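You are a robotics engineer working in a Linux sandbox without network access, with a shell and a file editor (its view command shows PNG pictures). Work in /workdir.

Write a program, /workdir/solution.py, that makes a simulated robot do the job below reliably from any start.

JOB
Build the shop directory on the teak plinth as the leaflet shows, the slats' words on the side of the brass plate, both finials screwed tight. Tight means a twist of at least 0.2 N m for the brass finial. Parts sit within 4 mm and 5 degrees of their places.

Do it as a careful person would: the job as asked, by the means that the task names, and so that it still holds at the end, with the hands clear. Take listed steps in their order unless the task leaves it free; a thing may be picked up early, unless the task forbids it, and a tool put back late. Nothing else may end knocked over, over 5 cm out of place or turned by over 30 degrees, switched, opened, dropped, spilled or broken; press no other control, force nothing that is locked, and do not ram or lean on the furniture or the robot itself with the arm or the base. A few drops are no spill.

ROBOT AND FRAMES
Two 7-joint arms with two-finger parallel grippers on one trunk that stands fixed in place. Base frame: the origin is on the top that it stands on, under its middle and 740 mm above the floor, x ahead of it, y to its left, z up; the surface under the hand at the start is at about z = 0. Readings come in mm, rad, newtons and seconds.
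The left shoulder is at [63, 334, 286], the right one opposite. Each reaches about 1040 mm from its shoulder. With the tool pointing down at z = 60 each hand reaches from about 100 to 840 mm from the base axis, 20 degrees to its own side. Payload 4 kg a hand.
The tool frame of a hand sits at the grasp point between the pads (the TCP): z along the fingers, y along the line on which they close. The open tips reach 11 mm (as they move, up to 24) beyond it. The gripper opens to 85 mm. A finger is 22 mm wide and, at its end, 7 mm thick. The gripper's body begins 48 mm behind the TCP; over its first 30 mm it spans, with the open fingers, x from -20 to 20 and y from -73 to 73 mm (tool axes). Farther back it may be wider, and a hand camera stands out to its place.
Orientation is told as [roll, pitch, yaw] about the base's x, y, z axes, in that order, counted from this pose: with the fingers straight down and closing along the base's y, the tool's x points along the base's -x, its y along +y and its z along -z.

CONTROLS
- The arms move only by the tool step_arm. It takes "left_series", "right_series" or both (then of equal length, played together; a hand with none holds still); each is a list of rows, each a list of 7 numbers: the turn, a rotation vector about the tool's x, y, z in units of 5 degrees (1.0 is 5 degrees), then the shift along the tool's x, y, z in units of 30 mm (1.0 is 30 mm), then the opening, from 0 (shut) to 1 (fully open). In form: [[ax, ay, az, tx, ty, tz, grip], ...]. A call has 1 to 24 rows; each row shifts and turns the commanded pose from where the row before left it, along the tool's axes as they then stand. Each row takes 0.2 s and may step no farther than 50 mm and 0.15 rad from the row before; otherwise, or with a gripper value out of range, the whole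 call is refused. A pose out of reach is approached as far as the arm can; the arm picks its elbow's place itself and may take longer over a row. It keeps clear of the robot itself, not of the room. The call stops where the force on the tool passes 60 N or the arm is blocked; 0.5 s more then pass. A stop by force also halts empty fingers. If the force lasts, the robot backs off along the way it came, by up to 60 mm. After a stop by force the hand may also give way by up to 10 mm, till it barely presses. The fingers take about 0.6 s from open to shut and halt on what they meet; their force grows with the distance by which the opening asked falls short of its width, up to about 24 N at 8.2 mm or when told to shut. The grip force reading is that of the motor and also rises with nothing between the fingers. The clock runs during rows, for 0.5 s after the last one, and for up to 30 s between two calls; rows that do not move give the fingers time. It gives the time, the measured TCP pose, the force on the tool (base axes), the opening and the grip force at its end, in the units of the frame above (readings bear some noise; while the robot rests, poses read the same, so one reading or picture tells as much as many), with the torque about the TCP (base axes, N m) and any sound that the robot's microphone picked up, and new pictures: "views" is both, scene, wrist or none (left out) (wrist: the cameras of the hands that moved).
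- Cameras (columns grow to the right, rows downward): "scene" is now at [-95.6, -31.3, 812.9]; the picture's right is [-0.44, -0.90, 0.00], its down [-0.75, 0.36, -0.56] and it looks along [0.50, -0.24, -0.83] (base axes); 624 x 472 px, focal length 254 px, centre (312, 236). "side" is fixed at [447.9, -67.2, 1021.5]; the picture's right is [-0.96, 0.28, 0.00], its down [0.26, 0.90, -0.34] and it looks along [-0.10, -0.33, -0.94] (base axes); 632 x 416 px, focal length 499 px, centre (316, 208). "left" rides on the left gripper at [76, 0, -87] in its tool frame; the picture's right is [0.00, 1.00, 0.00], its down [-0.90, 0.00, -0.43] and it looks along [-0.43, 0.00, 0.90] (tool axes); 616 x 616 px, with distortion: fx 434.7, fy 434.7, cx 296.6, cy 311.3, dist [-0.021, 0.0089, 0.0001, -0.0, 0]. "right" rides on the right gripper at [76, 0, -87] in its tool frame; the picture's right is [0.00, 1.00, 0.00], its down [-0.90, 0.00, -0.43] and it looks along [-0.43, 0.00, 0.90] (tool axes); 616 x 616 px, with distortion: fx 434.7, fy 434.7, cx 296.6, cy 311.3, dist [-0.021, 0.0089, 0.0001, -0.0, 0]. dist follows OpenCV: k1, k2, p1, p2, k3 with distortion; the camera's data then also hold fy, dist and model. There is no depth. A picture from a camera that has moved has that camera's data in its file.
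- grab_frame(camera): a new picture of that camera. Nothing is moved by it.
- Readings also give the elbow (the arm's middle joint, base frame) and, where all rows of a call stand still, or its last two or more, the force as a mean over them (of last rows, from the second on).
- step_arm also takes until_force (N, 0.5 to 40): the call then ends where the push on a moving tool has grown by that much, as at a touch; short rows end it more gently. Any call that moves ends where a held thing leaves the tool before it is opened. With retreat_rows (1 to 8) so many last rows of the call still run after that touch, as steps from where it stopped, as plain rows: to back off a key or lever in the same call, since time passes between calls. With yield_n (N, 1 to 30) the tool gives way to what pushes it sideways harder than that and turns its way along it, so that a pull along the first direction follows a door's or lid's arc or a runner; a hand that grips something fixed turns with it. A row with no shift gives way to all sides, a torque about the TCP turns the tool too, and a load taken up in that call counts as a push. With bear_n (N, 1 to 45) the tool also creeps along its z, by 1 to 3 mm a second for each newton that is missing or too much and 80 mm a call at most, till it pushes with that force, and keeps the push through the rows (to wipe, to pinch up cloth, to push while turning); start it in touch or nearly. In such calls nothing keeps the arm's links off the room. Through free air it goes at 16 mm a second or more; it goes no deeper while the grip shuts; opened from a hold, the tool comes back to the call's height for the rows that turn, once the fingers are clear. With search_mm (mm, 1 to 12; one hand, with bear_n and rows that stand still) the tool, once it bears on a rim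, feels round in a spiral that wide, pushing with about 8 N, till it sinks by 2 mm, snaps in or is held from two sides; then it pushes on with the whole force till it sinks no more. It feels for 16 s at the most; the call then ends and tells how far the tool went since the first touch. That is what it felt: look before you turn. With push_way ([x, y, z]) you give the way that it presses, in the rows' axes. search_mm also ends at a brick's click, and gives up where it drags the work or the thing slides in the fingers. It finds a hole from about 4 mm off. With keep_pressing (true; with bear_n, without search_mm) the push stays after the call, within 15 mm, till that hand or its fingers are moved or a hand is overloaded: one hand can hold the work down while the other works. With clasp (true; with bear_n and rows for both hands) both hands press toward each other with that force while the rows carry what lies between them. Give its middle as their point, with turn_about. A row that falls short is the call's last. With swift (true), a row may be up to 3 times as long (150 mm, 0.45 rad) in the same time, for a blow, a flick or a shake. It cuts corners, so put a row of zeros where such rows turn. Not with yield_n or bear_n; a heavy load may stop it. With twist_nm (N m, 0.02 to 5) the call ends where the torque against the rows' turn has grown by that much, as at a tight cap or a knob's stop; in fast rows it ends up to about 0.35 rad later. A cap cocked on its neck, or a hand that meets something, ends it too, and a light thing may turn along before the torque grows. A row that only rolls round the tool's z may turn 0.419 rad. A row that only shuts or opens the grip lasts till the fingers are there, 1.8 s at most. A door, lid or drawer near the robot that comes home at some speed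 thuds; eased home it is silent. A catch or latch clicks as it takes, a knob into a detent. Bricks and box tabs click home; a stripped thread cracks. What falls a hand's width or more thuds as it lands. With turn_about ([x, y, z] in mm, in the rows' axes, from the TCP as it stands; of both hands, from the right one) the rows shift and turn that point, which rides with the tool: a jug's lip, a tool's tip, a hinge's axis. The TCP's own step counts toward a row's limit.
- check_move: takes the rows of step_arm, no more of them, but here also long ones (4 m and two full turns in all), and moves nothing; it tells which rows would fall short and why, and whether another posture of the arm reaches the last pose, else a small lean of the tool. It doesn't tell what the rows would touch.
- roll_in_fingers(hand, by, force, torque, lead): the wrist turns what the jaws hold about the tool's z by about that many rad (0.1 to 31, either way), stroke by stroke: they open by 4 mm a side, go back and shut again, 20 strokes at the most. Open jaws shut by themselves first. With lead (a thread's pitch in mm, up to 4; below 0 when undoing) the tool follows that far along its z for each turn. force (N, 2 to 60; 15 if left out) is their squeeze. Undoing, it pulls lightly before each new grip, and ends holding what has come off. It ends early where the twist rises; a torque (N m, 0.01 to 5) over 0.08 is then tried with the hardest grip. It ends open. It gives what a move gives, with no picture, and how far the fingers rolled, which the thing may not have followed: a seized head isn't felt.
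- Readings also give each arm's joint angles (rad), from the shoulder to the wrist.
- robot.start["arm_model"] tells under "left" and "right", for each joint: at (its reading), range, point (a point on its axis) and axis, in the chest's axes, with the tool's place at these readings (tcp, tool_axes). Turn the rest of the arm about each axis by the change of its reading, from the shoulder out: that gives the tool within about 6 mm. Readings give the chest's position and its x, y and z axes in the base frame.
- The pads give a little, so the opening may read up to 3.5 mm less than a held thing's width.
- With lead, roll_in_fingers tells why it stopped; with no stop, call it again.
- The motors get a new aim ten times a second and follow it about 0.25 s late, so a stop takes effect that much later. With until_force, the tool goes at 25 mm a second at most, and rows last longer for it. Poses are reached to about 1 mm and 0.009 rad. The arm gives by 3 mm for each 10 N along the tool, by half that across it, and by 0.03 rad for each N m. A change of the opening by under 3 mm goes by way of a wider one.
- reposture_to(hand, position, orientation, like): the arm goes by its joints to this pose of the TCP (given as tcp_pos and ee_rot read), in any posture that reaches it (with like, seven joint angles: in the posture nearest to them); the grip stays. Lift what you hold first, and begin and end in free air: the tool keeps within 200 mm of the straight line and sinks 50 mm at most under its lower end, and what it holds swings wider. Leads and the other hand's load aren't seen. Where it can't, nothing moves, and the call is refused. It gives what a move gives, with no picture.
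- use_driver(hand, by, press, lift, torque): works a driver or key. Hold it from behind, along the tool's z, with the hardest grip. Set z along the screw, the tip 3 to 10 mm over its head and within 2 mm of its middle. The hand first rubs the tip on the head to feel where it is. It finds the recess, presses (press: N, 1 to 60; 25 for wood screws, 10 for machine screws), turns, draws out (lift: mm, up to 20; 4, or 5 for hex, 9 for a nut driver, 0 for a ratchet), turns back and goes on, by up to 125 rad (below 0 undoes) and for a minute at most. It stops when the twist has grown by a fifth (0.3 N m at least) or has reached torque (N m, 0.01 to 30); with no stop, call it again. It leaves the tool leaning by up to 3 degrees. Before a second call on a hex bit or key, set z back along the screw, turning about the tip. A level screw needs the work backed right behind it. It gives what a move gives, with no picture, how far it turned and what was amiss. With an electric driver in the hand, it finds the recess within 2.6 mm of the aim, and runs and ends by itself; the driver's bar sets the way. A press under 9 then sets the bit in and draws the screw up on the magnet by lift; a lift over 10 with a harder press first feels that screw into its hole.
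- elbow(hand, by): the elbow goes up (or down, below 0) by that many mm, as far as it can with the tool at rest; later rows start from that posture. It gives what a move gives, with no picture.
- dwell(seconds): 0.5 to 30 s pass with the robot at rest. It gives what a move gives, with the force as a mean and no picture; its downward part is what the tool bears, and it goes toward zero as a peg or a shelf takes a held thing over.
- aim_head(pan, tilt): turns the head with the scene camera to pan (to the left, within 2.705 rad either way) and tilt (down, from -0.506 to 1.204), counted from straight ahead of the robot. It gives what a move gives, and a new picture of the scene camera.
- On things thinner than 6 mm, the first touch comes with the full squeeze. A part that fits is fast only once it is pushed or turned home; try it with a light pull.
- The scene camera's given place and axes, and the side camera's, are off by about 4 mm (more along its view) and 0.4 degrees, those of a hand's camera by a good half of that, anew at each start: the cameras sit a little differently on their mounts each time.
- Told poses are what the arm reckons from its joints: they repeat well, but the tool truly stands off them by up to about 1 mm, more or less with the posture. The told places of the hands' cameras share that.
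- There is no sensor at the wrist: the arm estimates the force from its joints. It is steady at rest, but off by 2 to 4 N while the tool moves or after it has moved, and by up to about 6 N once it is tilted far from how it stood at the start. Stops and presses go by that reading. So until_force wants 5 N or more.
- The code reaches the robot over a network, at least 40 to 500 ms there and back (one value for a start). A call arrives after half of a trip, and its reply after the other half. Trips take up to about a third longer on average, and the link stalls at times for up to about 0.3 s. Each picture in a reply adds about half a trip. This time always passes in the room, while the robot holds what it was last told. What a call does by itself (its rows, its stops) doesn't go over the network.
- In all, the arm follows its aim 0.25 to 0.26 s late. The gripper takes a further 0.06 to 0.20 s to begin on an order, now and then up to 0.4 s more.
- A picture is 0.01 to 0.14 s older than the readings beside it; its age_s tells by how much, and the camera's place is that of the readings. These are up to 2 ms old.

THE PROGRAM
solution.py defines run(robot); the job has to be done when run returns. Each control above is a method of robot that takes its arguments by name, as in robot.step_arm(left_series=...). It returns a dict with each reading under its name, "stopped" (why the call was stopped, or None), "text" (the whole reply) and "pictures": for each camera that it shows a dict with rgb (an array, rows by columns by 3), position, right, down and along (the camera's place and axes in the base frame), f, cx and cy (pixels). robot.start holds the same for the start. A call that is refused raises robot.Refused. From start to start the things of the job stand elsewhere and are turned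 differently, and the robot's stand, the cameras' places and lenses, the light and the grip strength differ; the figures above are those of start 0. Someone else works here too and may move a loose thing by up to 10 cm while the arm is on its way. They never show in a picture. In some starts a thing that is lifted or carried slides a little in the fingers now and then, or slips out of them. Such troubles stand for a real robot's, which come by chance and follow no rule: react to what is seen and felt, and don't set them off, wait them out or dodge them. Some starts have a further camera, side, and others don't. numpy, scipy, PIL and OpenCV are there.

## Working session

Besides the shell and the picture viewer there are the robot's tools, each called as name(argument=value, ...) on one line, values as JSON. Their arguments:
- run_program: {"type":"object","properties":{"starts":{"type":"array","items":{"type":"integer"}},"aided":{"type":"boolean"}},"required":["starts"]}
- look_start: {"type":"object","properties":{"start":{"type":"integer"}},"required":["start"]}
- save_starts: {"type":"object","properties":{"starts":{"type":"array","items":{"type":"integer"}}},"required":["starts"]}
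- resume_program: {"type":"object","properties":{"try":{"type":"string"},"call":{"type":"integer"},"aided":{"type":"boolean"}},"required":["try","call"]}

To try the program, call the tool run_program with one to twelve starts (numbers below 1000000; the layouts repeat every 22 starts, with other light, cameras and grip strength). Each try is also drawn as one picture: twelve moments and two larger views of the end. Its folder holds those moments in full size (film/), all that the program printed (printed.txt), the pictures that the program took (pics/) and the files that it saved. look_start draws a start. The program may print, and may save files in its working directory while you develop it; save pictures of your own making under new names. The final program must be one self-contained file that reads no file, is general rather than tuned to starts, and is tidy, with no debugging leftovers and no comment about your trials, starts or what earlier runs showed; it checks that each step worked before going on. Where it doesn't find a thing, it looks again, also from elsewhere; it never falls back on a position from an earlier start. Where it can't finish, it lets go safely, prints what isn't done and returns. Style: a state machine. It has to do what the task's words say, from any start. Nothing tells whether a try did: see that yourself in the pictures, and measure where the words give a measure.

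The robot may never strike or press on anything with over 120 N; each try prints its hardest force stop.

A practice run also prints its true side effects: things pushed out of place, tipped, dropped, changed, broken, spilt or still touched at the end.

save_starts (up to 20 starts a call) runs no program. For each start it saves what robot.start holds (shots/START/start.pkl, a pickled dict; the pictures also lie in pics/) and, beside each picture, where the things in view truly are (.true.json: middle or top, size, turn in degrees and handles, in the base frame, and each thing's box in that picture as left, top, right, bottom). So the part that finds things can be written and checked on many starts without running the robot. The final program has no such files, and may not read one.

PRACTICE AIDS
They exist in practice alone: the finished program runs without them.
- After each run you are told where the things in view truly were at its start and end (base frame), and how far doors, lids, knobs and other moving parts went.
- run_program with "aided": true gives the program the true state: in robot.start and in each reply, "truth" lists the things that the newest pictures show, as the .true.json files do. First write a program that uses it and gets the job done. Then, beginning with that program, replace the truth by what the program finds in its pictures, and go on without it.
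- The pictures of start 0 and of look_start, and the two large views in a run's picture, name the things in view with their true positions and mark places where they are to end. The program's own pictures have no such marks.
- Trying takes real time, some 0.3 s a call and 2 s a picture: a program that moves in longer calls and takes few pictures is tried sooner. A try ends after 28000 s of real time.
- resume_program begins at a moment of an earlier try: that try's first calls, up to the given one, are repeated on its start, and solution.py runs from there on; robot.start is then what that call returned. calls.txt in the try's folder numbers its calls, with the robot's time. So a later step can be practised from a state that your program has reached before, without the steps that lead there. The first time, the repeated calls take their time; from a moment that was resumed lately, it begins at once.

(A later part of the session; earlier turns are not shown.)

run_program(starts=[9,0,14,19,7,1,11,4])

```text
start 9: the program ran to its end; ended at 197 s after 127 calls; force stops 0; side effects: none; picture: runs/037_start9/film.png
truly, at the start (base frame, mm): teak plinth middle [315.0, -363.0, 20.0], turned -16.0 degrees; top rail middle [509.0, -632.0, 7.0], turned -32.0 degrees; grooved post middle [604.0, -456.0, 112.0], turned -73.0 degrees; grooved post middle [628.0, -532.0, 112.0], turned -73.0 degrees; name slat middle [163.0, -67.0, 21.0], turned -39.0 degrees; name slat middle [110.0, -132.0, 21.0], turned -39.0 degrees; name slat middle [243.0, 30.0, 21.0], turned -39.0 degrees; name slat middle [190.0, -35.0, 21.0], turned -39.0 degrees; name slat middle [137.0, -100.0, 21.0], turned -39.0 degrees; name slat middle [217.0, -2.0, 21.0],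 turned -39.0 degrees; brass finial middle [363.0, -567.0, 12.0], turned -39.0 degrees; brass finial middle [600.0, -616.0, 12.0], turned -38.0 degrees; directory leaflet middle [498.0, -162.0, 133.0], turned -40.0 degrees; post holder middle [616.0, -494.0, 16.0], turned -73.0 degrees
truly, at the end (base frame, mm): teak plinth middle [315.0, -363.0, 20.0], turned -16.0 degrees; top rail middle [509.0, -632.0, 7.0], turned -32.0 degrees; grooved post middle [604.0, -456.0, 112.0], turned -73.0 degrees; grooved post middle [628.0, -532.0, 112.0], turned -73.0 degrees; name slat middle [163.0, -67.0, 21.0], turned -39.0 degrees; name slat middle [110.0, -132.0, 21.0], turned -39.0 degrees; name slat middle [243.0, 30.0, 21.0], turned -39.0 degrees; name slat middle [304.0, 116.0, 13.0], turned -22.0 degrees; name slat middle [137.0, -100.0, 21.0], turned -39.0 degrees; name slat middle [216.0, -2.0, 21.0], turned -39.0 degrees; brass finial middle [363.0, -567.0, 12.0], turned -39.0 degrees; brass finial middle [600.0, -616.0, 12.0], turned -38.0 degrees; reflective tape roll middle [269.0, 240.0, 13.0], turned -45.0 degrees; slat holder middle [177.0, -51.0, 9.0], turned -39.0 degrees; directory leaflet middle [498.0, -162.0, 133.0], turned -40.0 degrees; touch-up tin middle [-124.0, 117.0, 8.0], turned -45.0 degrees
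41 CASE white slat black slat
127 RESULT white slat FIT [304.5 114.7  13. ] y-22.3 t0.0 +z

start 0: the program ran to its end; ended at 409 s after 227 calls; force stops 0; side effects: none; picture: runs/037_start0/film.png
truly, at the start (base frame, mm): teak plinth middle [333.0, -377.0, 20.0], turned -39.0 degrees; top rail middle [400.0, -630.0, 7.0], turned -25.0 degrees; grooved post middle [605.0, -411.0, 112.0], turned -43.0 degrees; grooved post middle [664.0, -465.0, 112.0], turned -43.0 degrees; name slat middle [112.0, -148.0, 21.0], turned -43.0 degrees; name slat middle [55.0, -210.0, 21.0], turned -43.0 degrees; name slat middle [198.0, -56.0, 21.0], turned -43.0 degrees; name slat middle [141.0, -117.0, 21.0], turned -43.0 degrees; name slat middle [83.0, -179.0, 21.0], turned -43.0 degrees; name slat middle [169.0, -87.0, 21.0], turned -43.0 degrees; brass finial middle [483.0, -588.0, 12.0], turned -13.0 degrees; brass finial middle [639.0, -593.0, 12.0], turned -47.0 degrees; directory leaflet middle [648.0, -187.0, 133.0], turned -43.0 degrees; post holder middle [634.0, -438.0, 16.0], turned -43.0 degrees
truly, at the end (base frame, mm): teak plinth middle [333.0, -377.0, 20.0], turned -39.0 degrees; top rail middle [400.0, -630.0, 7.0], turned -25.0 degrees; grooved post middle [605.0, -411.0, 112.0], turned -43.0 degrees; grooved post middle [664.0, -465.0, 112.0], turned -43.0 degrees; name slat middle [335.0, -185.0, 13.0], turned -68.0 degrees; name slat middle [54.0, -211.0, 21.0], turned -43.0 degrees; name slat middle [197.0, -56.0, 21.0], turned -43.0 degrees; name slat middle [140.0, -118.0, 21.0], turned -43.0 degrees; name slat middle [83.0, -180.0, 21.0], turned -43.0 degrees; name slat middle [168.0, -87.0, 21.0], turned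 -43.0 degrees; brass finial middle [483.0, -588.0, 12.0], turned -13.0 degrees; brass finial middle [639.0, -593.0, 12.0], turned -47.0 degrees; slat holder middle [125.0, -134.0, 9.0], turned -43.0 degrees; directory leaflet middle [648.0, -187.0, 133.0], turned -43.0 degrees; post holder middle [634.0, -438.0, 16.0], turned -43.0 degrees
38 CASE blue slat white slat
227 RESULT blue slat FIT [ 334.7 -184.4   13. ] y-67.5 t0.0 +z

start 14: the program ran to its end; ended at 397 s after 221 calls; force stops 0; side effects: none; picture: runs/037_start14/film.png
truly, at the start (base frame, mm): teak plinth middle [36.0, -528.0, 20.0], turned -79.0 degrees; top rail middle [-160.0, -716.0, 7.0], turned -93.0 degrees; grooved post middle [167.0, -806.0, 112.0], turned -96.0 degrees; grooved post middle [158.0, -885.0, 112.0], turned -96.0 degrees; name slat middle [-9.0, -175.0, 21.0], turned -94.0 degrees; name slat middle [-93.0, -169.0, 21.0], turned -94.0 degrees; name slat middle [116.0, -183.0, 21.0], turned -94.0 degrees; name slat middle [32.0, -178.0, 21.0], turned -94.0 degrees; name slat middle [-51.0, -172.0, 21.0], turned -94.0 degrees; name slat middle [74.0, -180.0, 21.0], turned -94.0 degrees; brass finial middle [15.0, -769.0, 12.0], turned -127.0 degrees; brass finial middle [37.0, -833.0, 12.0], turned -111.0 degrees; directory leaflet middle [326.0, -498.0, 133.0], turned -106.0 degrees; reflective tape roll middle [410.0, -20.0, 13.0], turned -90.0 degrees
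truly, at the end (base frame, mm): teak plinth middle [36.0, -528.0, 20.0], turned -79.0 degrees; top rail middle [-160.0, -716.0, 7.0], turned -93.0 degrees; grooved post middle [167.0, -806.0, 112.0], turned -96.0 degrees; grooved post middle [158.0, -885.0, 112.0], turned -96.0 degrees; name slat middle [-34.0, -227.0, 21.0], turned -94.0 degrees; name slat middle [-94.0, -169.0, 21.0], turned -94.0 degrees; name slat middle [116.0, -183.0, 21.0], turned -94.0 degrees; name slat middle [32.0, -178.0, 21.0], turned -94.0 degrees; name slat middle [-52.0, -172.0, 21.0], turned -94.0 degrees; name slat middle [74.0, -180.0, 21.0], turned -94.0 degrees; brass finial middle [15.0, -769.0, 12.0], turned -127.0 degrees; brass finial middle [37.0, -833.0, 12.0], turned -111.0 degrees; slat holder middle [11.0, -176.0, 9.0], turned -94.0 degrees
39 CASE blue slat red slat
131 Trouble the blue slat slipped out of the fingers
156 Trouble the right arm did not get where it should (it fell short)
174 Trouble the right arm finds no way to [ 364. -640.  380.]
203 Trouble the right arm did not get where it should (it fell short)
221 Trouble the right arm finds no way to [ 364. -640.  380.]
221 RESULT blue slat LEAVE [ -32.6 -215.1   15. ] y-94.0 t0.2 -y

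start 19: the program ran to its end; ended at 921 s after 482 calls; force stops 0; side effects: none; picture: runs/037_start19/film.png
truly, at the start (base frame, mm): teak plinth middle [165.0, -546.0, 20.0], turned -78.0 degrees; top rail middle [-10.0, -757.0, 7.0], turned -86.0 degrees; grooved post middle [223.0, -850.0, 112.0], turned -118.0 degrees; grooved post middle [185.0, -921.0, 112.0], turned -118.0 degrees; name slat middle [26.0, -151.0, 21.0], turned -102.0 degrees; name slat middle [-56.0, -134.0, 21.0], turned -102.0 degrees; name slat middle [149.0, -177.0, 21.0], turned -102.0 degrees; name slat middle [67.0, -160.0, 21.0], turned -102.0 degrees; name slat middle [-15.0, -143.0, 21.0], turned -102.0 degrees; name slat middle [108.0, -168.0, 21.0], turned -102.0 degrees; brass finial middle [131.0, -739.0, 12.0], turned -81.0 degrees; brass finial middle [69.0, -876.0, 12.0], turned -85.0 degrees; directory leaflet middle [432.0, -449.0, 133.0], turned -96.0 degrees; reflective tape roll middle [510.0, -20.0, 13.0], turned -90.0 degrees
truly, at the end (base frame, mm): teak plinth middle [165.0, -546.0, 20.0], turned -78.0 degrees; top rail middle [-10.0, -757.0, 7.0], turned -86.0 degrees; grooved post middle [223.0, -850.0, 112.0], turned -118.0 degrees; grooved post middle [185.0, -921.0, 112.0], turned -118.0 degrees; name slat middle [188.0, -3.0, 3.0], turned 135.0 degrees; name slat middle [-57.0, -134.0, 21.0], turned -102.0 degrees; name slat middle [149.0, -177.0, 21.0], turned -102.0 degrees; name slat middle [304.0, -125.0, 13.0], turned -68.0 degrees; name slat middle [-16.0, -142.0, 21.0], turned -102.0 degrees; name slat middle [108.0, -168.0, 21.0], turned -102.0 degrees; brass finial middle [131.0, -739.0, 12.0], turned -81.0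 degrees; brass finial middle [69.0, -876.0, 12.0], turned -85.0 degrees; slat holder middle [46.0, -155.0, 9.0], turned -102.0 degrees; touch-up tin middle [145.0, 170.0, 8.0], turned -90.0 degrees; fixings packet middle [35.0, 170.0, 8.0], turned -82.0 degrees; reflective tape roll middle [510.0, -20.0, 13.0], turned -90.0 degrees
truly, parts that move: mailer right inner wall turns from 90 (shut) to 0 (open) degrees: 0 at the start, 0 to 0 on the way, 0 at the end
38 CASE blue slat white slat
110 Trouble the blue slat slipped out of the fingers
162 Trouble the blue slat slipped out of the fingers
360 Trouble the fingers did not get hold of the blue slat
422 Trouble the fingers did not get hold of the blue slat
Traceback (most recent call last):
  File "solution.py", line 2550, in run
    until_fit(s)
    ~~~~~~~~~^^^
  File "solution.py", line 2529, in until_fit
    try: state=getattr(job,'on_'+state.name.lower())()
               ~~~~~~~~~~~~~~~~~~~~~~~~~~~~~~~~~~~~~^^
  File "solution.py", line 2436, in g
    if before: before(self,*a,**k)
               ~~~~~~^^^^^^^^^^^^^
  File "solution.py", line 2455, in _st
    if SPY.last['time_s']>TIME_CAP and n!='LEAVE': raise RuntimeError('time cap')
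                                                   ^^^^^^^^^^^^^^^^^^^^^^^^^^^^^^
RuntimeError: time cap

start 7: the program ran to its end; ended at 204 s after 109 calls; force stops 0; side effects: none; picture: runs/037_start7/film.png
truly, at the start (base frame, mm): teak plinth middle [387.0, -417.0, 20.0], turned -40.0 degrees; top rail middle [467.0, -657.0, 7.0], turned -42.0 degrees; grooved post middle [631.0, -566.0, 112.0], turned -47.0 degrees; grooved post middle [685.0, -624.0, 112.0], turned -47.0 degrees; name slat middle [82.0, -122.0, 21.0], turned -43.0 degrees; name slat middle [24.0, -184.0, 21.0], turned -43.0 degrees; name slat middle [168.0, -30.0, 21.0], turned -43.0 degrees; name slat middle [111.0, -92.0, 21.0], turned -43.0 degrees; name slat middle [53.0, -153.0, 21.0], turned -43.0 degrees; name slat middle [139.0, -61.0, 21.0], turned -43.0 degrees; brass finial middle [349.0, -561.0, 12.0], turned -42.0 degrees; brass finial middle [587.0, -508.0, 12.0], turned -41.0 degrees; directory leaflet middle [597.0, -234.0, 133.0], turned -49.0 degrees; post holder middle [658.0, -595.0, 16.0], turned -47.0 degrees
truly, at the end (base frame, mm): teak plinth middle [387.0, -417.0, 20.0], turned -40.0 degrees; top rail middle [467.0, -657.0, 7.0], turned -42.0 degrees; grooved post middle [631.0, -566.0, 112.0], turned -47.0 degrees; grooved post middle [685.0, -624.0, 112.0], turned -47.0 degrees; name slat middle [278.0, -190.0, 13.0], turned -67.0 degrees; name slat middle [24.0, -184.0, 21.0], turned -43.0 degrees; name slat middle [168.0, -31.0, 21.0], turned -43.0 degrees; name slat middle [110.0, -92.0, 21.0], turned -43.0 degrees; name slat middle [53.0, -153.0, 21.0], turned -43.0 degrees; name slat middle [139.0, -61.0, 21.0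], turned -43.0 degrees; brass finial middle [349.0, -561.0, 12.0], turned -42.0 degrees; brass finial middle [587.0, -508.0, 12.0], turned -41.0 degrees
41 CASE blue slat white slat
109 RESULT blue slat FIT [ 277.  -191.5   13. ] y-67.2 t0.0 +z

start 1: the program ran to its end; ended at 215 s after 116 calls; force stops 0; side effects: none; picture: runs/037_start1/film.png
truly, at the start (base frame, mm): teak plinth middle [134.0, -537.0, 20.0], turned -80.0 degrees; top rail middle [3.0, -676.0, 7.0], turned -86.0 degrees; grooved post middle [232.0, -792.0, 112.0], turned -63.0 degrees; grooved post middle [268.0, -864.0, 112.0], turned -63.0 degrees; name slat middle [36.0, -180.0, 21.0], turned -104.0 degrees; name slat middle [-46.0, -160.0, 21.0], turned -104.0 degrees; name slat middle [158.0, -210.0, 21.0], turned -104.0 degrees; name slat middle [77.0, -190.0, 21.0], turned -104.0 degrees; name slat middle [-5.0, -170.0, 21.0], turned -104.0 degrees; name slat middle [117.0, -200.0, 21.0], turned -104.0 degrees; brass finial middle [115.0, -727.0, 12.0], turned -124.0 degrees; brass finial middle [93.0, -818.0, 12.0], turned -101.0 degrees; directory leaflet middle [378.0, -506.0, 133.0], turned -84.0 degrees; reflective tape roll middle [510.0, -20.0, 13.0], turned -90.0 degrees
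truly, at the end (base frame, mm): teak plinth middle [134.0, -537.0, 20.0], turned -80.0 degrees; top rail middle [3.0, -676.0, 7.0], turned -86.0 degrees; grooved post middle [232.0, -792.0, 112.0], turned -63.0 degrees; grooved post middle [268.0, -864.0, 112.0], turned -63.0 degrees; name slat middle [307.0, -185.0, 13.0], turned -22.0 degrees; name slat middle [-47.0, -161.0, 21.0], turned -103.0 degrees; name slat middle [158.0, -210.0, 21.0], turned -103.0 degrees; name slat middle [76.0, -190.0, 21.0], turned -103.0 degrees; name slat middle [-6.0, -171.0, 21.0], turned -103.0 degrees; name slat middle [117.0, -200.0, 21.0], turned -103.0 degrees; brass finial middle [115.0, -727.0, 12.0], turned -124.0 degrees; brass finial middle [93.0, -818.0, 12.0], turned -101.0 degrees; directory leaflet middle [378.0, -506.0, 133.0], turned -84.0 degrees; post holder middle [250.0, -828.0, 16.0], turned -63.0 degrees
42 CASE blue slat white slat
116 RESULT blue slat FIT [ 306.1 -185.    13. ] y-22.5 t0.0 +z

start 11: the program ran to its end; ended at 195 s after 105 calls; force stops 0; side effects: none; picture: runs/037_start11/film.png
truly, at the start (base frame, mm): teak plinth middle [371.0, -333.0, 20.0], turned -56.0 degrees; top rail middle [306.0, -565.0, 7.0], turned -35.0 degrees; grooved post middle [616.0, -479.0, 112.0], turned -39.0 degrees; grooved post middle [678.0, -529.0, 112.0], turned -39.0 degrees; name slat middle [189.0, -176.0, 21.0], turned -52.0 degrees; name slat middle [123.0, -228.0, 21.0], turned -52.0 degrees; name slat middle [289.0, -99.0, 21.0], turned -52.0 degrees; name slat middle [223.0, -150.0, 21.0], turned -52.0 degrees; name slat middle [156.0, -202.0, 21.0], turned -52.0 degrees; name slat middle [256.0, -125.0, 21.0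], turned -52.0 degrees; brass finial middle [515.0, -541.0, 12.0], turned -47.0 degrees; brass finial middle [543.0, -588.0, 12.0], turned -74.0 degrees; directory leaflet middle [554.0, -148.0, 133.0], turned -47.0 degrees; post holder middle [647.0, -504.0, 16.0], turned -39.0 degrees
truly, at the end (base frame, mm): teak plinth middle [371.0, -333.0, 20.0], turned -56.0 degrees; top rail middle [306.0, -565.0, 7.0], turned -35.0 degrees; grooved post middle [616.0, -479.0, 112.0], turned -39.0 degrees; grooved post middle [678.0, -529.0, 112.0], turned -39.0 degrees; name slat middle [180.0, 64.0, 13.0], turned -67.0 degrees; name slat middle [113.0, -216.0, 21.0], turned -56.0 degrees; name slat middle [286.0, -97.0, 21.0], turned -56.0 degrees; name slat middle [217.0, -144.0, 21.0], turned -56.0 degrees; name slat middle [146.0, -224.0, 16.0], turned -56.0 degrees; name slat middle [252.0, -121.0, 21.0], turned -56.0 degrees; brass finial middle [515.0, -541.0, 12.0], turned -47.0 degrees; brass finial middle [543.0, -588.0, 12.0], turned -74.0 degrees; slat holder middle [199.0, -156.0, 9.0], turned -56.0 degrees; reflective tape roll middle [233.0, 276.0, 13.0], turned -45.0 degrees; directory leaflet middle [554.0, -148.0, 133.0], turned -47.0 degrees
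38 CASE blue slat red slat
105 RESULT blue slat FIT [184.5  53.   13. ] y-67.5 t0.0 +z

start 4: the program ran to its end; ended at 562 s after 307 calls; force stops 0; side effects: none; picture: runs/037_start4/film.png
truly, at the start (base frame, mm): teak plinth middle [370.0, -356.0, 20.0], turned -28.0 degrees; top rail middle [325.0, -618.0, 7.0], turned -42.0 degrees; grooved post middle [602.0, -539.0, 112.0], turned -27.0 degrees; grooved post middle [673.0, -576.0, 112.0], turned -27.0 degrees; name slat middle [154.0, -131.0, 21.0], turned -81.0 degrees; name slat middle [71.0, -145.0, 21.0], turned -81.0 degrees; name slat middle [278.0, -110.0, 21.0], turned -81.0 degrees; name slat middle [196.0, -124.0, 21.0], turned -81.0 degrees; name slat middle [113.0, -138.0, 21.0], turned -81.0 degrees; name slat middle [237.0, -117.0, 21.0], turned -81.0 degrees; brass finial middle [505.0, -500.0, 12.0], turned -54.0 degrees; brass finial middle [470.0, -543.0, 12.0], turned -17.0 degrees; directory leaflet middle [628.0, -174.0, 133.0], turned -47.0 degrees; post holder middle [637.0, -557.0, 16.0], turned -27.0 degrees
truly, at the end (base frame, mm): teak plinth middle [370.0, -356.0, 20.0], turned -28.0 degrees; top rail middle [325.0, -618.0, 7.0], turned -42.0 degrees; grooved post middle [602.0, -539.0, 112.0], turned -27.0 degrees; grooved post middle [673.0, -576.0, 112.0], turned -27.0 degrees; name slat middle [154.0, -131.0, 21.0], turned -81.0 degrees; name slat middle [71.0, -145.0, 21.0], turned -80.0 degrees; name slat middle [278.0, -110.0, 21.0], turned -81.0 degrees; name slat middle [335.0, 56.0, 13.0], turned -90.0 degrees; name slat middle [112.0, -138.0, 21.0], turned -80.0 degrees; name slat middle [237.0, -117.0, 21.0], turned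 -81.0 degrees; brass finial middle [505.0, -500.0, 12.0], turned -54.0 degrees; brass finial middle [470.0, -543.0, 12.0], turned -17.0 degrees; slat holder middle [174.0, -127.0, 9.0], turned -81.0 degrees; reflective tape roll middle [233.0, 276.0, 13.0], turned -45.0 degrees; directory leaflet middle [628.0, -174.0, 133.0], turned -47.0 degrees
37 CASE white slat black slat
307 RESULT white slat FIT [334.7  55.9  13. ] y-90.0 t0.0 +z
```

```bash
cd /workdir && cat lg.sh && sh lg.sh 037_start14 120 221 | cut -c1-230 | head -150
```

```text
# usage: lg.sh RUN FROM_CALL TO_CALL
python - "$@" <<'P'
import sys,re,glob
f=sorted(glob.glob('runs/%s*'%sys.argv[1]))[0];a,b=int(sys.argv[2]),int(sys.argv[3]);n=0;no=0
for l in open(f+'/log.txt'):
    m=re.match(r'== \w+ call (\d+)',l)
    if m: n=int(m.group(1))
    if a<=n<b:
        if l.startswith('   no '):
            no+=1
            if no>1: continue
            l=re.sub(r'nothing was moved|would fall short','',l)
        else:
            if no>1: print('   (%d no)'%no)
            no=0
        if l.startswith('   el ') and len(sys.argv)<5: continue
        if l.startswith('   STOP') and 'changed by as much' in l or l.startswith('== CHOOSE'): continue
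        print(l.rstrip()[:175])
P
== RECOVER call 131 t=275 cpu=11 blue slat
   TEXT 132 heard: thud, thud
== FIND_PLINTH call 133 t=278 cpu=11 blue slat
   hop 134 left True [159.4 219.3 470. ] lean0
   view 19 call 139 right [ -33.2 -541.   235.1] lean9 roll-46
   view 20 call 146 right [ 104.2 -515.1  234.5] lean9 roll72
  fit plinth [  36.3 -527.9   19.5] y-79.4 t0.0 +z m0.81 from [  36.2 -527.9   19.5] y-79.4 t0.0 +z
   plate -1 1.00
   plate 1 0.00
== LOCATE call 146 t=301 cpu=11 blue slat
   TEXT 152 right hand out of reach, approached as far as the arm can: row 1
   view 21 call 153 right [ -55.4 -213.6  160.3] lean6 roll36
   hop 153 right False [ 363.9 -639.7  380. ] lean0
  DRAW BACK right
   TEXT 156 right hand out of reach, approached as far as the arm can: row 7 (row 7: the arm would meet the robot's body; short by 7.0 mm and 0.0 rad)
## 156 Trouble the right arm did not get where it should (it fell short)
== RECOVER call 156 t=322 cpu=12 blue slat
== TAKE_STOCK call 158 t=324 cpu=12 blue slat
  SURVEY
   TEXT 159 right hand out of reach, approached as far as the arm can: row 1
  DRAW BACK right
   TEXT 160 right hand out of reach, approached as far as the arm can: row 1
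   no 161 right hand : row 8, 11, 12 (row 8: the arm would meet the robot's body; short by 53.0 mm and 0.576 rad; no clear posture reaches the last pose from here)
   (3 no)
   TEXT 164 right hand out of reach, approached as far as the arm can: row 1
   no 165 right hand : row 8 (row 8: the arm would meet the robot's body; short by 22.0 mm and 0.0 rad; no clear posture reaches the last pose from here; it does wi
   (3 no)
   TEXT 168 right hand out of reach, approached as far as the arm can: row 1
   no 169 right hand : row 9 (row 9: the arm would meet the robot's body; short by 43.0 mm and 0.367 rad; another posture of the arm reaches the last pose)
   (3 no)
   TEXT 172 right hand out of reach, approached as far as the arm can: row 1
  AFRESH right
   hop 174 right False [ 363.9 -639.7  380. ] lean0
## 174 Trouble the right arm finds no way to [ 364. -640.  380.]
== RECOVER call 174 t=333 cpu=12 blue slat
== FIND_PLINTH call 176 t=336 cpu=12 blue slat
   TEXT 184 right hand out of reach, approached as far as the arm can: row 1
   view 22 call 185 right [ -32.6 -540.6  234.8] lean9 roll-46
   TEXT 186 right hand out of reach, approached as far as the arm can: row 1
   view 23 call 193 right [ 104.5 -515.2  234.7] lean9 roll73
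  fit plinth [  36.1 -528.    19.5] y-79.3 t0.0 +z m0.82 from [  36.3 -527.9   19.5] y-79.4 t0.0 +z
   plate -1 1.00
   plate 1 0.00
== LOCATE call 193 t=365 cpu=13 blue slat
   TEXT 199 right hand out of reach, approached as far as the arm can: row 1
   view 24 call 200 right [ -55.3 -213.9  160.4] lean6 roll36
   hop 200 right False [ 363.9 -639.7  380. ] lean0
  DRAW BACK right
   TEXT 203 right hand out of reach, approached as far as the arm can: row 7 (row 7: the arm would meet the robot's body; short by 8.0 mm and 0.0 rad)
## 203 Trouble the right arm did not get where it should (it fell short)
== RECOVER call 203 t=385 cpu=13 blue slat
== TAKE_STOCK call 205 t=387 cpu=14 blue slat
  SURVEY
   TEXT 206 right hand out of reach, approached as far as the arm can: row 1
  DRAW BACK right
   TEXT 207 right hand out of reach, approached as far as the arm can: row 1
   no 208 right hand : row 8, 11, 12 (row 8: the arm would meet the robot's body; short by 41.0 mm and 0.454 rad; no clear posture reaches the last pose from here)
   (3 no)
   TEXT 211 right hand out of reach, approached as far as the arm can: row 1
   no 212 right hand : row 8 (row 8: the arm would meet the robot's body; short by 22.0 mm and 0.0 rad; no clear posture reaches the last pose from here; it does wi
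   (3 no)
   TEXT 215 right hand out of reach, approached as far as the arm can: row 1
   no 216 right hand : row 10 (row 10: the arm would meet the robot's body; short by 56.0 mm and 0.576 rad; another posture of the arm reaches the last pose)
   (3 no)
   TEXT 219 right hand out of reach, approached as far as the arm can: row 1
  AFRESH right
   hop 221 right False [ 363.9 -639.7  380. ] lean0
## 221 Trouble the right arm finds no way to [ 364. -640.  380.]
## 221 RESULT blue slat LEAVE [ -32.6 -215.1   15. ] y-94.0 t0.2 -y
END call 221 t 396.8 cpu 14.199889466
```

View /workdir/runs/037_start14/film.png

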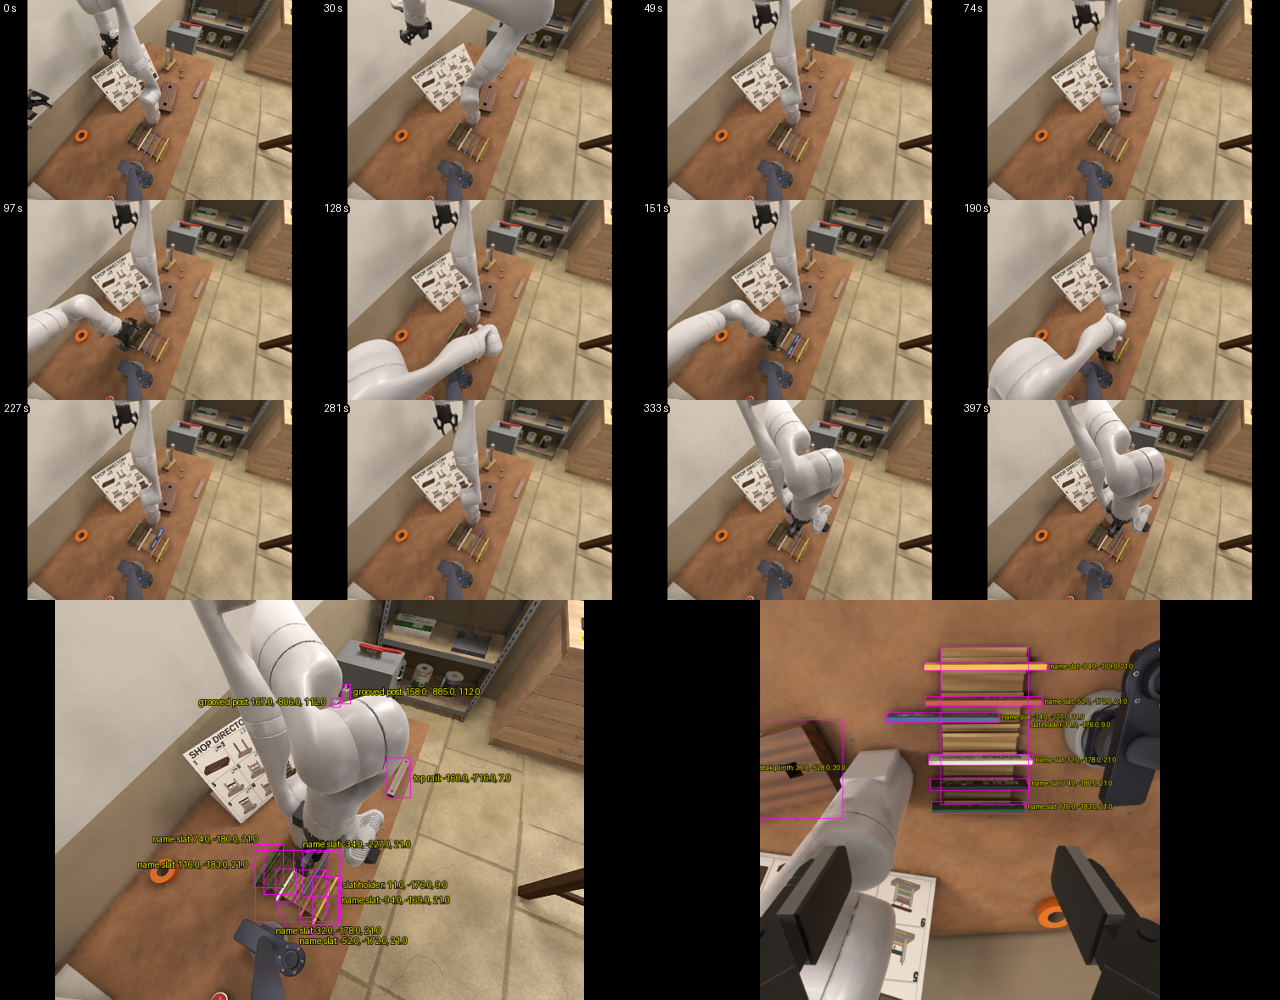

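```bash
cd /workdir && sh lg.sh 037_start14 100 160 x | cut -c1-230 | head -120; cat t77.py; cat dev.py | head -80
```

```text
== PLAN call 110 t=238 cpu=10 blue slat
   el 111 step right tcp [ -74. -240.  216.] roll61 elbow [ 171. -216.  675.] swivel -30 [-137.  -23.   47.  137.   22.   66.   26.]
== REGRASP call 111 t=240 cpu=10 blue slat
   TEXT 112 right hand out of reach, approached as far as the arm can: row 1
   el 112 elbo right tcp [ -74. -240.  216.] roll61 elbow [ 164. -283.  691.] swivel -17 [-159.  -16.   35.  136.   16.   62.   39.]
   el 113 repo right tcp [ -74. -240.  216.] roll61 elbow [ 172. -220.  676.] swivel -29 [-138.  -23.   47.  137.   22.   66.   27.]
   el 116 step right tcp [ 328. -659.  374.] roll2 elbow [ 119. -425.  692.] swivel -3 [-55.  16.  -6.  76.   2.  89.   1.]
   el 118 step right tcp [ 364. -640.  380.] roll-0 elbow [ 129. -432.  688.] swivel -5 [-53.  17. -11.  73.   3.  90.  -2.]
  pick left blue slat grasp [ 51.4 -12.6   0. ] lean20
   el 122 repo left tcp [ -34. -246.  333.] roll6 elbow [ 41. 163. 672.] swivel 3 [98. 23. -3. 75.  4. 61. -8.]
   el 123 step left tcp [ -34. -245.   84.] roll6 elbow [ 18.  64. 609.] swivel 1 [100.  40.  -0.  99.   6.  22. -11.]
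   hop 123 left True [ -34.5 -246.    83. ] lean20
   view 18 call 124 left [ -34.  -245.2   83.5] lean20 roll6
   el 125 step left tcp [ -34. -245.   84.] roll6 elbow [ 18.  64. 610.] swivel 1 [100.  40.  -0.  99.   6.  22. -11.]
   el 126 step left tcp [ -36. -256.   55.] roll7 elbow [ 12.  44. 590.] swivel 1 [101.  44.   0.  97.   6.  19. -12.]
   el 127 step left tcp [ -37. -266.   27.] roll7 elbow [  8.  24. 569.] swivel 1 [101.  48.   1.  96.   6.  17. -12.]
   push 127 [ -36.6 -266.3   26.8] short 0.0 F [ 3.2  1.9 -1.7]
   el 128 step left tcp [ -36. -266.   28.] roll6 elbow [ 10.  24. 570.] swivel 1 [100.  47.   0.  96.   6.  17. -12.]
   el 129 step left tcp [ -37. -265.   67.] roll6 elbow [ 16.  45. 592.] swivel 1 [100.  43.  -1.  95.   6.  22. -12.]
  picked 129 24.8
   el 130 step left tcp [ -36. -266.  192.] roll6 elbow [ 29. 106. 641.] swivel 2 [99. 32. -1. 88.  4. 40. -9.]
   el 131 step left tcp [ -36. -266.  372.] roll6 elbow [ 39. 148. 664.] swivel 3 [98. 26. -3. 65.  4. 69. -8.]
## 131 Trouble the blue slat slipped out of the fingers
== RECOVER call 131 t=275 cpu=11 blue slat
   TEXT 132 heard: thud, thud
   el 132 step left tcp [ -36. -266.  372.] roll6 elbow [ 39. 148. 664.] swivel 3 [98. 26. -3. 64.  4. 70. -8.]
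   el 133 step right tcp [ 364. -640.  380.] roll-0 elbow [ 129. -432.  688.] swivel -5 [-53.  17. -11.  73.   3.  90.  -2.]
== FIND_PLINTH call 133 t=278 cpu=11 blue slat
   el 134 repo left tcp [159. 220. 470.] roll0 elbow [-36. 446. 679.] swivel -1 [ 48. -21.   0.  92.   0. 109.   2.]
   hop 134 left True [159.4 219.3 470. ] lean0
   el 135 step right tcp [ 364. -640.  380.] roll-0 elbow [ 129. -432.  688.] swivel -5 [-53.  17. -11.  73.   3.  90.  -2.]
   el 137 step right tcp [ -32. -541.  234.] roll-46 elbow [  54. -319.  706.] swivel -3 [-92.  -2.  31. 124.  -6.  64. -44.]
   el 138 repo right tcp [ -33. -541.  235.] roll-46 elbow [  57. -321.  707.] swivel -2 [-107.   -1.   16.  123.   -7.   65.  -43.]
   view 19 call 139 right [ -33.2 -541.   235.1] lean9 roll-46
   el 140 repo right tcp [ -32. -541.  235.] roll-46 elbow [  57. -320.  707.] swivel -2 [-107.   -1.   16.  123.   -7.   65.  -44.]
   el 143 step right tcp [  76. -513.  234.] roll50 elbow [  43. -274.  703.] swivel 0 [-78.  -8.  -4. 129.   7.  65.  48.]
   el 145 step right tcp [ 104. -515.  234.] roll72 elbow [  30. -266.  701.] swivel 1 [-70. -10.  -6. 130.   9.  62.  71.]
   view 20 call 146 right [ 104.2 -515.1  234.5] lean9 roll72
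  fit plinth [  36.3 -527.9   19.5] y-79.4 t0.0 +z m0.81 from [  36.2 -527.9   19.5] y-79.4 t0.0 +z
   plate -1 1.00
   plate 1 0.00
== LOCATE call 146 t=301 cpu=11 blue slat
   el 149 step right tcp [  81. -169.  178.] roll45 elbow [-115. -336.  668.] swivel 34 [ -1. -24. -66. 138. -19.  55.  85.]
   el 151 step right tcp [ -56. -213.  160.] roll36 elbow [-123. -473.  637.] swivel 45 [ 36. -33. -70. 140. -30.  58.  91.]
   TEXT 152 right hand out of reach, approached as far as the arm can: row 1
   el 152 elbo right tcp [ -55. -214.  160.] roll36 elbow [  34. -380.  703.] swivel 9 [ 52.  -7. -80. 140.  -3.  46.  47.]
   view 21 call 153 right [ -55.4 -213.6  160.3] lean6 roll36
   hop 153 right False [ 363.9 -639.7  380. ] lean0
  DRAW BACK right
   el 154 repo right tcp [ -50. -225.  260.] roll24 elbow [  82. -459.  686.] swivel 19 [ 96. -17. -41. 127.  -1.  73.  40.]
   el 155 repo right tcp [  -0. -272.  366.] roll31 elbow [ 218. -457.  655.] swivel 2 [140. -29.  -3. 115.   2.  99.  34.]
   TEXT 156 right hand out of reach, approached as far as the arm can: row 7 (row 7: the arm would meet the robot's body; short by 7.0 mm and 0.0 rad)
   el 156 step right tcp [  -0. -272.  254.] roll32 elbow [ 255. -351.  658.] swivel -19 [172. -28.  13. 135.   8.  78.  13.]
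## 156 Trouble the right arm did not get where it should (it fell short)
== RECOVER call 156 t=322 cpu=12 blue slat
   el 157 step left tcp [159. 219. 470.] roll0 elbow [-36. 445. 679.] swivel -1 [ 48. -21.   0.  92.   0. 109.   2.]
   el 158 step right tcp [  -0. -272.  255.] roll32 elbow [ 255. -351.  658.] swivel -19 [172. -28.  13. 135.   8.  78.  13.]
== TAKE_STOCK call 158 t=324 cpu=12 blue slat
  SURVEY
   TEXT 159 right hand out of reach, approached as far as the arm can: row 1
   el 159 elbo right tcp [  -0. -272.  255.] roll32 elbow [ 255. -351.  658.] swivel -19 [172. -28.  13. 135.   8.  78.  13.]
  DRAW BACK right
   TEXT 160 right hand out of reach, approached as far as the arm can: row 1
   el 160 elbo right tcp [  -0. -272.  255.] roll32 elbow [ 255. -351.  658.] swivel -19 [172. -28.  13. 135.   8.  78.  13.]
   no 161 right hand : row 8, 11, 12 (row 8: the arm would meet the robot's body; short by 53.0 mm and 0.576 rad; no clear posture reaches the last pose from here)
   (3 no)
   TEXT 164 right hand out of reach, approached as far as the arm can: row 1
   el 164 elbo right tcp [  -0. -272.  255.] roll32 elbow [ 255. -351.  658.] swivel -19 [172. -28.  13. 135.   8.  78.  13.]
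   no 165 right hand : row 8 (row 8: the arm would meet the robot's body; short by 22.0 mm and 0.0 rad; no clear posture reaches the last pose from here; it does wi
   (3 no)
   TEXT 168 right hand out of reach, approached as far as the arm can: row 1
   el 168 elbo right tcp [  -0. -272.  255.] roll32 elbow [ 255. -351.  658.] swivel -19 [172. -28.  13. 135.   8.  78.  13.]
   no 169 right hand : row 9 (row 9: the arm would meet the robot's body; short by 43.0 mm and 0.367 rad; another posture of the arm reaches the last pose)
   (3 no)
   TEXT 172 right hand out of reach, approached as far as the arm can: row 1
   el 172 elbo right tcp [  -0. -272.  255.] roll32 elbow [ 255. -351.  658.] swivel -19 [172. -28.  13. 135.   8.  78.  13.]
   el 174 step right tcp [ -55. -214.  334.] roll36 elbow [ 169. -388.  688.] swivel -6 [149. -17.   6. 115.   5.  87.  32.]
  AFRESH right
   hop 174 right False [ 363.9 -639.7  380. ] lean0
## 174 Trouble the right arm finds no way to [ 364. -640.  380.]
from dev import *
# new wall against old: park gap, and routes between consecutive right-arm poses of past runs
ims=[]
def newair(room):
    top=room.grid[room.table]
    behind=[FEET[2]+490*direction(math.radians(d)) for d in range(-45,-256,-15)]
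    return footprint(np.vstack([top,FEET[1]+circle(80,0),behind]),COARSE)
for r in sorted(glob.glob('runs/02[89]_*')+glob.glob('runs/036_start14')):
    ss=snaps(r[5:]);job=job_of(ss[1]);old=job.room.air;new=newair(job.room)
    lost=(old&~new).sum()
    aims=[PO(d['arms']['right']['aim']) for d in ss]+[Pose(*d['tool']) for d in stream(r+'/views.pkl') if d['side']=='right']
    res=[]
    for air in (old,new):
        job.room.air=air;rel=job.room.relief();a=job.right;a.opening=85;a.load=None
        bad=sum(rel.gap(p@hand_points(85),17.5)<-900 for p in aims)
        park=job.parking(a);nr=0
        if lost>30:
            for p in aims[::6]:
                a.aim=p;nr+=not a.routes(park,rel)
        res.append((int(bad),round(rel.gap(park@hand_points(85),25)),nr))
    print(r[5:],int(r.split('start')[1])%22,'lost cells',lost,res,len(aims[::6]))
    if lost>30 and len(ims)<6:
        im=mapimg(job);im[cv2.resize(np.uint8(old&~new),None,fx=4,fy=4,interpolation=0)[::-1]>0]=(255,255,255);ims.append(im)
mont(ims,3,'tmp/a.png',0.6)
import glob,pickle,re,zlib,sys,time
for f in sorted(glob.glob('src/*.py')): exec(compile((open('src/a_geom.py').read().split('# ---')[0] if 0 else '')+open(f).read(),f,'exec'))
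from mont import mont
D=math.radians
np.set_printoptions(precision=2,suppress=True,linewidth=170)
def stream(f):
    with open(f,'rb') as h:
        while True:
            try: yield pickle.load(h)
            except EOFError: return
PO=lambda x:None if x is None else Pose(*x)
def mk(d):
    v=View.__new__(View);v.rgb=(cv2.imdecode(d['jpg'],1) if 'jpg' in d else d['rgb']).astype(np.float32);v.camera=Pose(*d['cam']);v.tool=Pose(*d['tool']);v.focal=d['focal'];v.centre=d['centre'];v.dist=d['dist']
    v.table_hue=d.get('table_hue',TABLE_HUE);v.tone=cv2.GaussianBlur(np.log(v.rgb+20),(0,0),0.6);v.free=np.ones(v.rgb.shape[:2],np.float32);v.x=d
    if 'free' in d: v.free=d['free'].astype(np.float32)
    else:
        for c in finger_hulls(d['opening']): v.hide(v.tool@c)
    v.things={k:PO(p) for k,p in d.get('things',{}).items()}
    return v
def R(run): return sorted(glob.glob('runs/%s*'%run))[0]
class Views:
    def __init__(s,run): s.d=list(stream(R(run)+'/views.pkl'))
    def __getitem__(s,i): return [mk(s.d[k]) for k in i] if isinstance(i,(list,tuple,range)) else mk(s.d[i])
    def where(s,**k): return [i for i,d in enumerate(s.d) if all((b in (d[a] or '')) if isinstance(b,str) else d[a]==b for a,b in k.items())]
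def snaps(run): return [pickle.loads(zlib.decompress(z)) for z in stream(R(run)+'/snaps.pkl')]
def bgr(v): return np.ascontiguousarray(v.rgb[...,::-1]).astype(np.uint8)
def draw(view,items,scale=1):
    im=bgr(view)
    if scale!=1: im=cv2.resize(im,None,fx=scale,fy=scale,interpolation=cv2.INTER_CUBIC)
    for E,P in items:
        pts=E.points[E.facing(P.inverse()@view.camera.p)][:,::2].reshape(-1,3) if isinstance(E,Edges) else E
        for uv in view.project(P@pts):
            x,y=np.round((uv+.5)*scale-.5).astype(int)
            if 0<=x<im.shape[1] and 0<=y<im.shape[0]: im[y,x]=(0,255,0)
    return im
def crop(v,items,p,half,scale):
    im=draw(v,items,scale);c=(np.clip(v.project(p),0,615)*scale).astype(int);h=int(half*scale)
    im=cv2.copyMakeBorder(im,h,h,h,h,0);return im[c[1]:c[1]+2*h,c[0]:c[0]+2*h].copy()
class FakeRobot:
    Refused=Trouble
    start=pickle.load(open('shots/0/start.pkl','rb'))
def job_of(d):
    job=Job(FakeRobot());by={t.name:t for t in job.room.things}
    for k,(p,f,r,*e) in d['things'].items(): by[k].pose,by[k].fitted,by[k].read,by[k].handled,by[k].tight=PO(p),f,r,*(e or (1,0))
    for k,v in d['room'].items(): setattr(job.room,k,v)
    job.room.bound=job.room.bound.astype(np.float32)
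    if 'explained' in d['room']: job.room.claims={'old':d['room']['explained']}
    for a in job.arms:
        e=d['arms'][a.side];a.mount,a.table_hue,a.grip,a.load,a.held,a.aim,a.shoulder=PO(e['mount']),e['hue'],e['grip'],by.get(e['load']),PO(e['held']),PO(e['aim']),e['shoulder'];a.pose=a.aim
    job.part=by.get(d['part']);job.by=by;return job
def show(P): return 'None' if P is None else '%s y%.1f t%.1f %s'%(np.round(P.p,1),math.degrees(P.yaw),math.degrees(P.tilt),''.join('%s%s'%('+' if v>0 else '-',c) for v,c in zip(P.top,'xyz') if v))
def mapimg(job):
    h=job.room.relief().layers[0];im=cv2.applyColorMap(np.clip(np.sqrt(h/300)*255,0,255).astype(np.uint8),cv2.COLORMAP_TURBO);im[h>1000]=90
    im[(cv2.resize(job.room.table.astype(np.uint8),None,fx=4,fy=4,interpolation=0)==0)&(h==0)]=200
    return np.ascontiguousarray(im[::-1])
cols=dict(bare=(60,60,60),pine=(120,170,170),teak=(30,70,150),white=(255,255,255),black=(120,0,120),red=(0,0,255),yellow=(0,255,255),green=(0,255,0),blue=(255,0,0),brass=(0,160,255))
def paint(v):
    im=np.zeros(v.rgb.shape,np.float32)
    for k,c in cols.items():
        m=v.maps[k][...,None];im=im*(1-m)+m*np.array(c)
    return im.astype(np.uint8)
```

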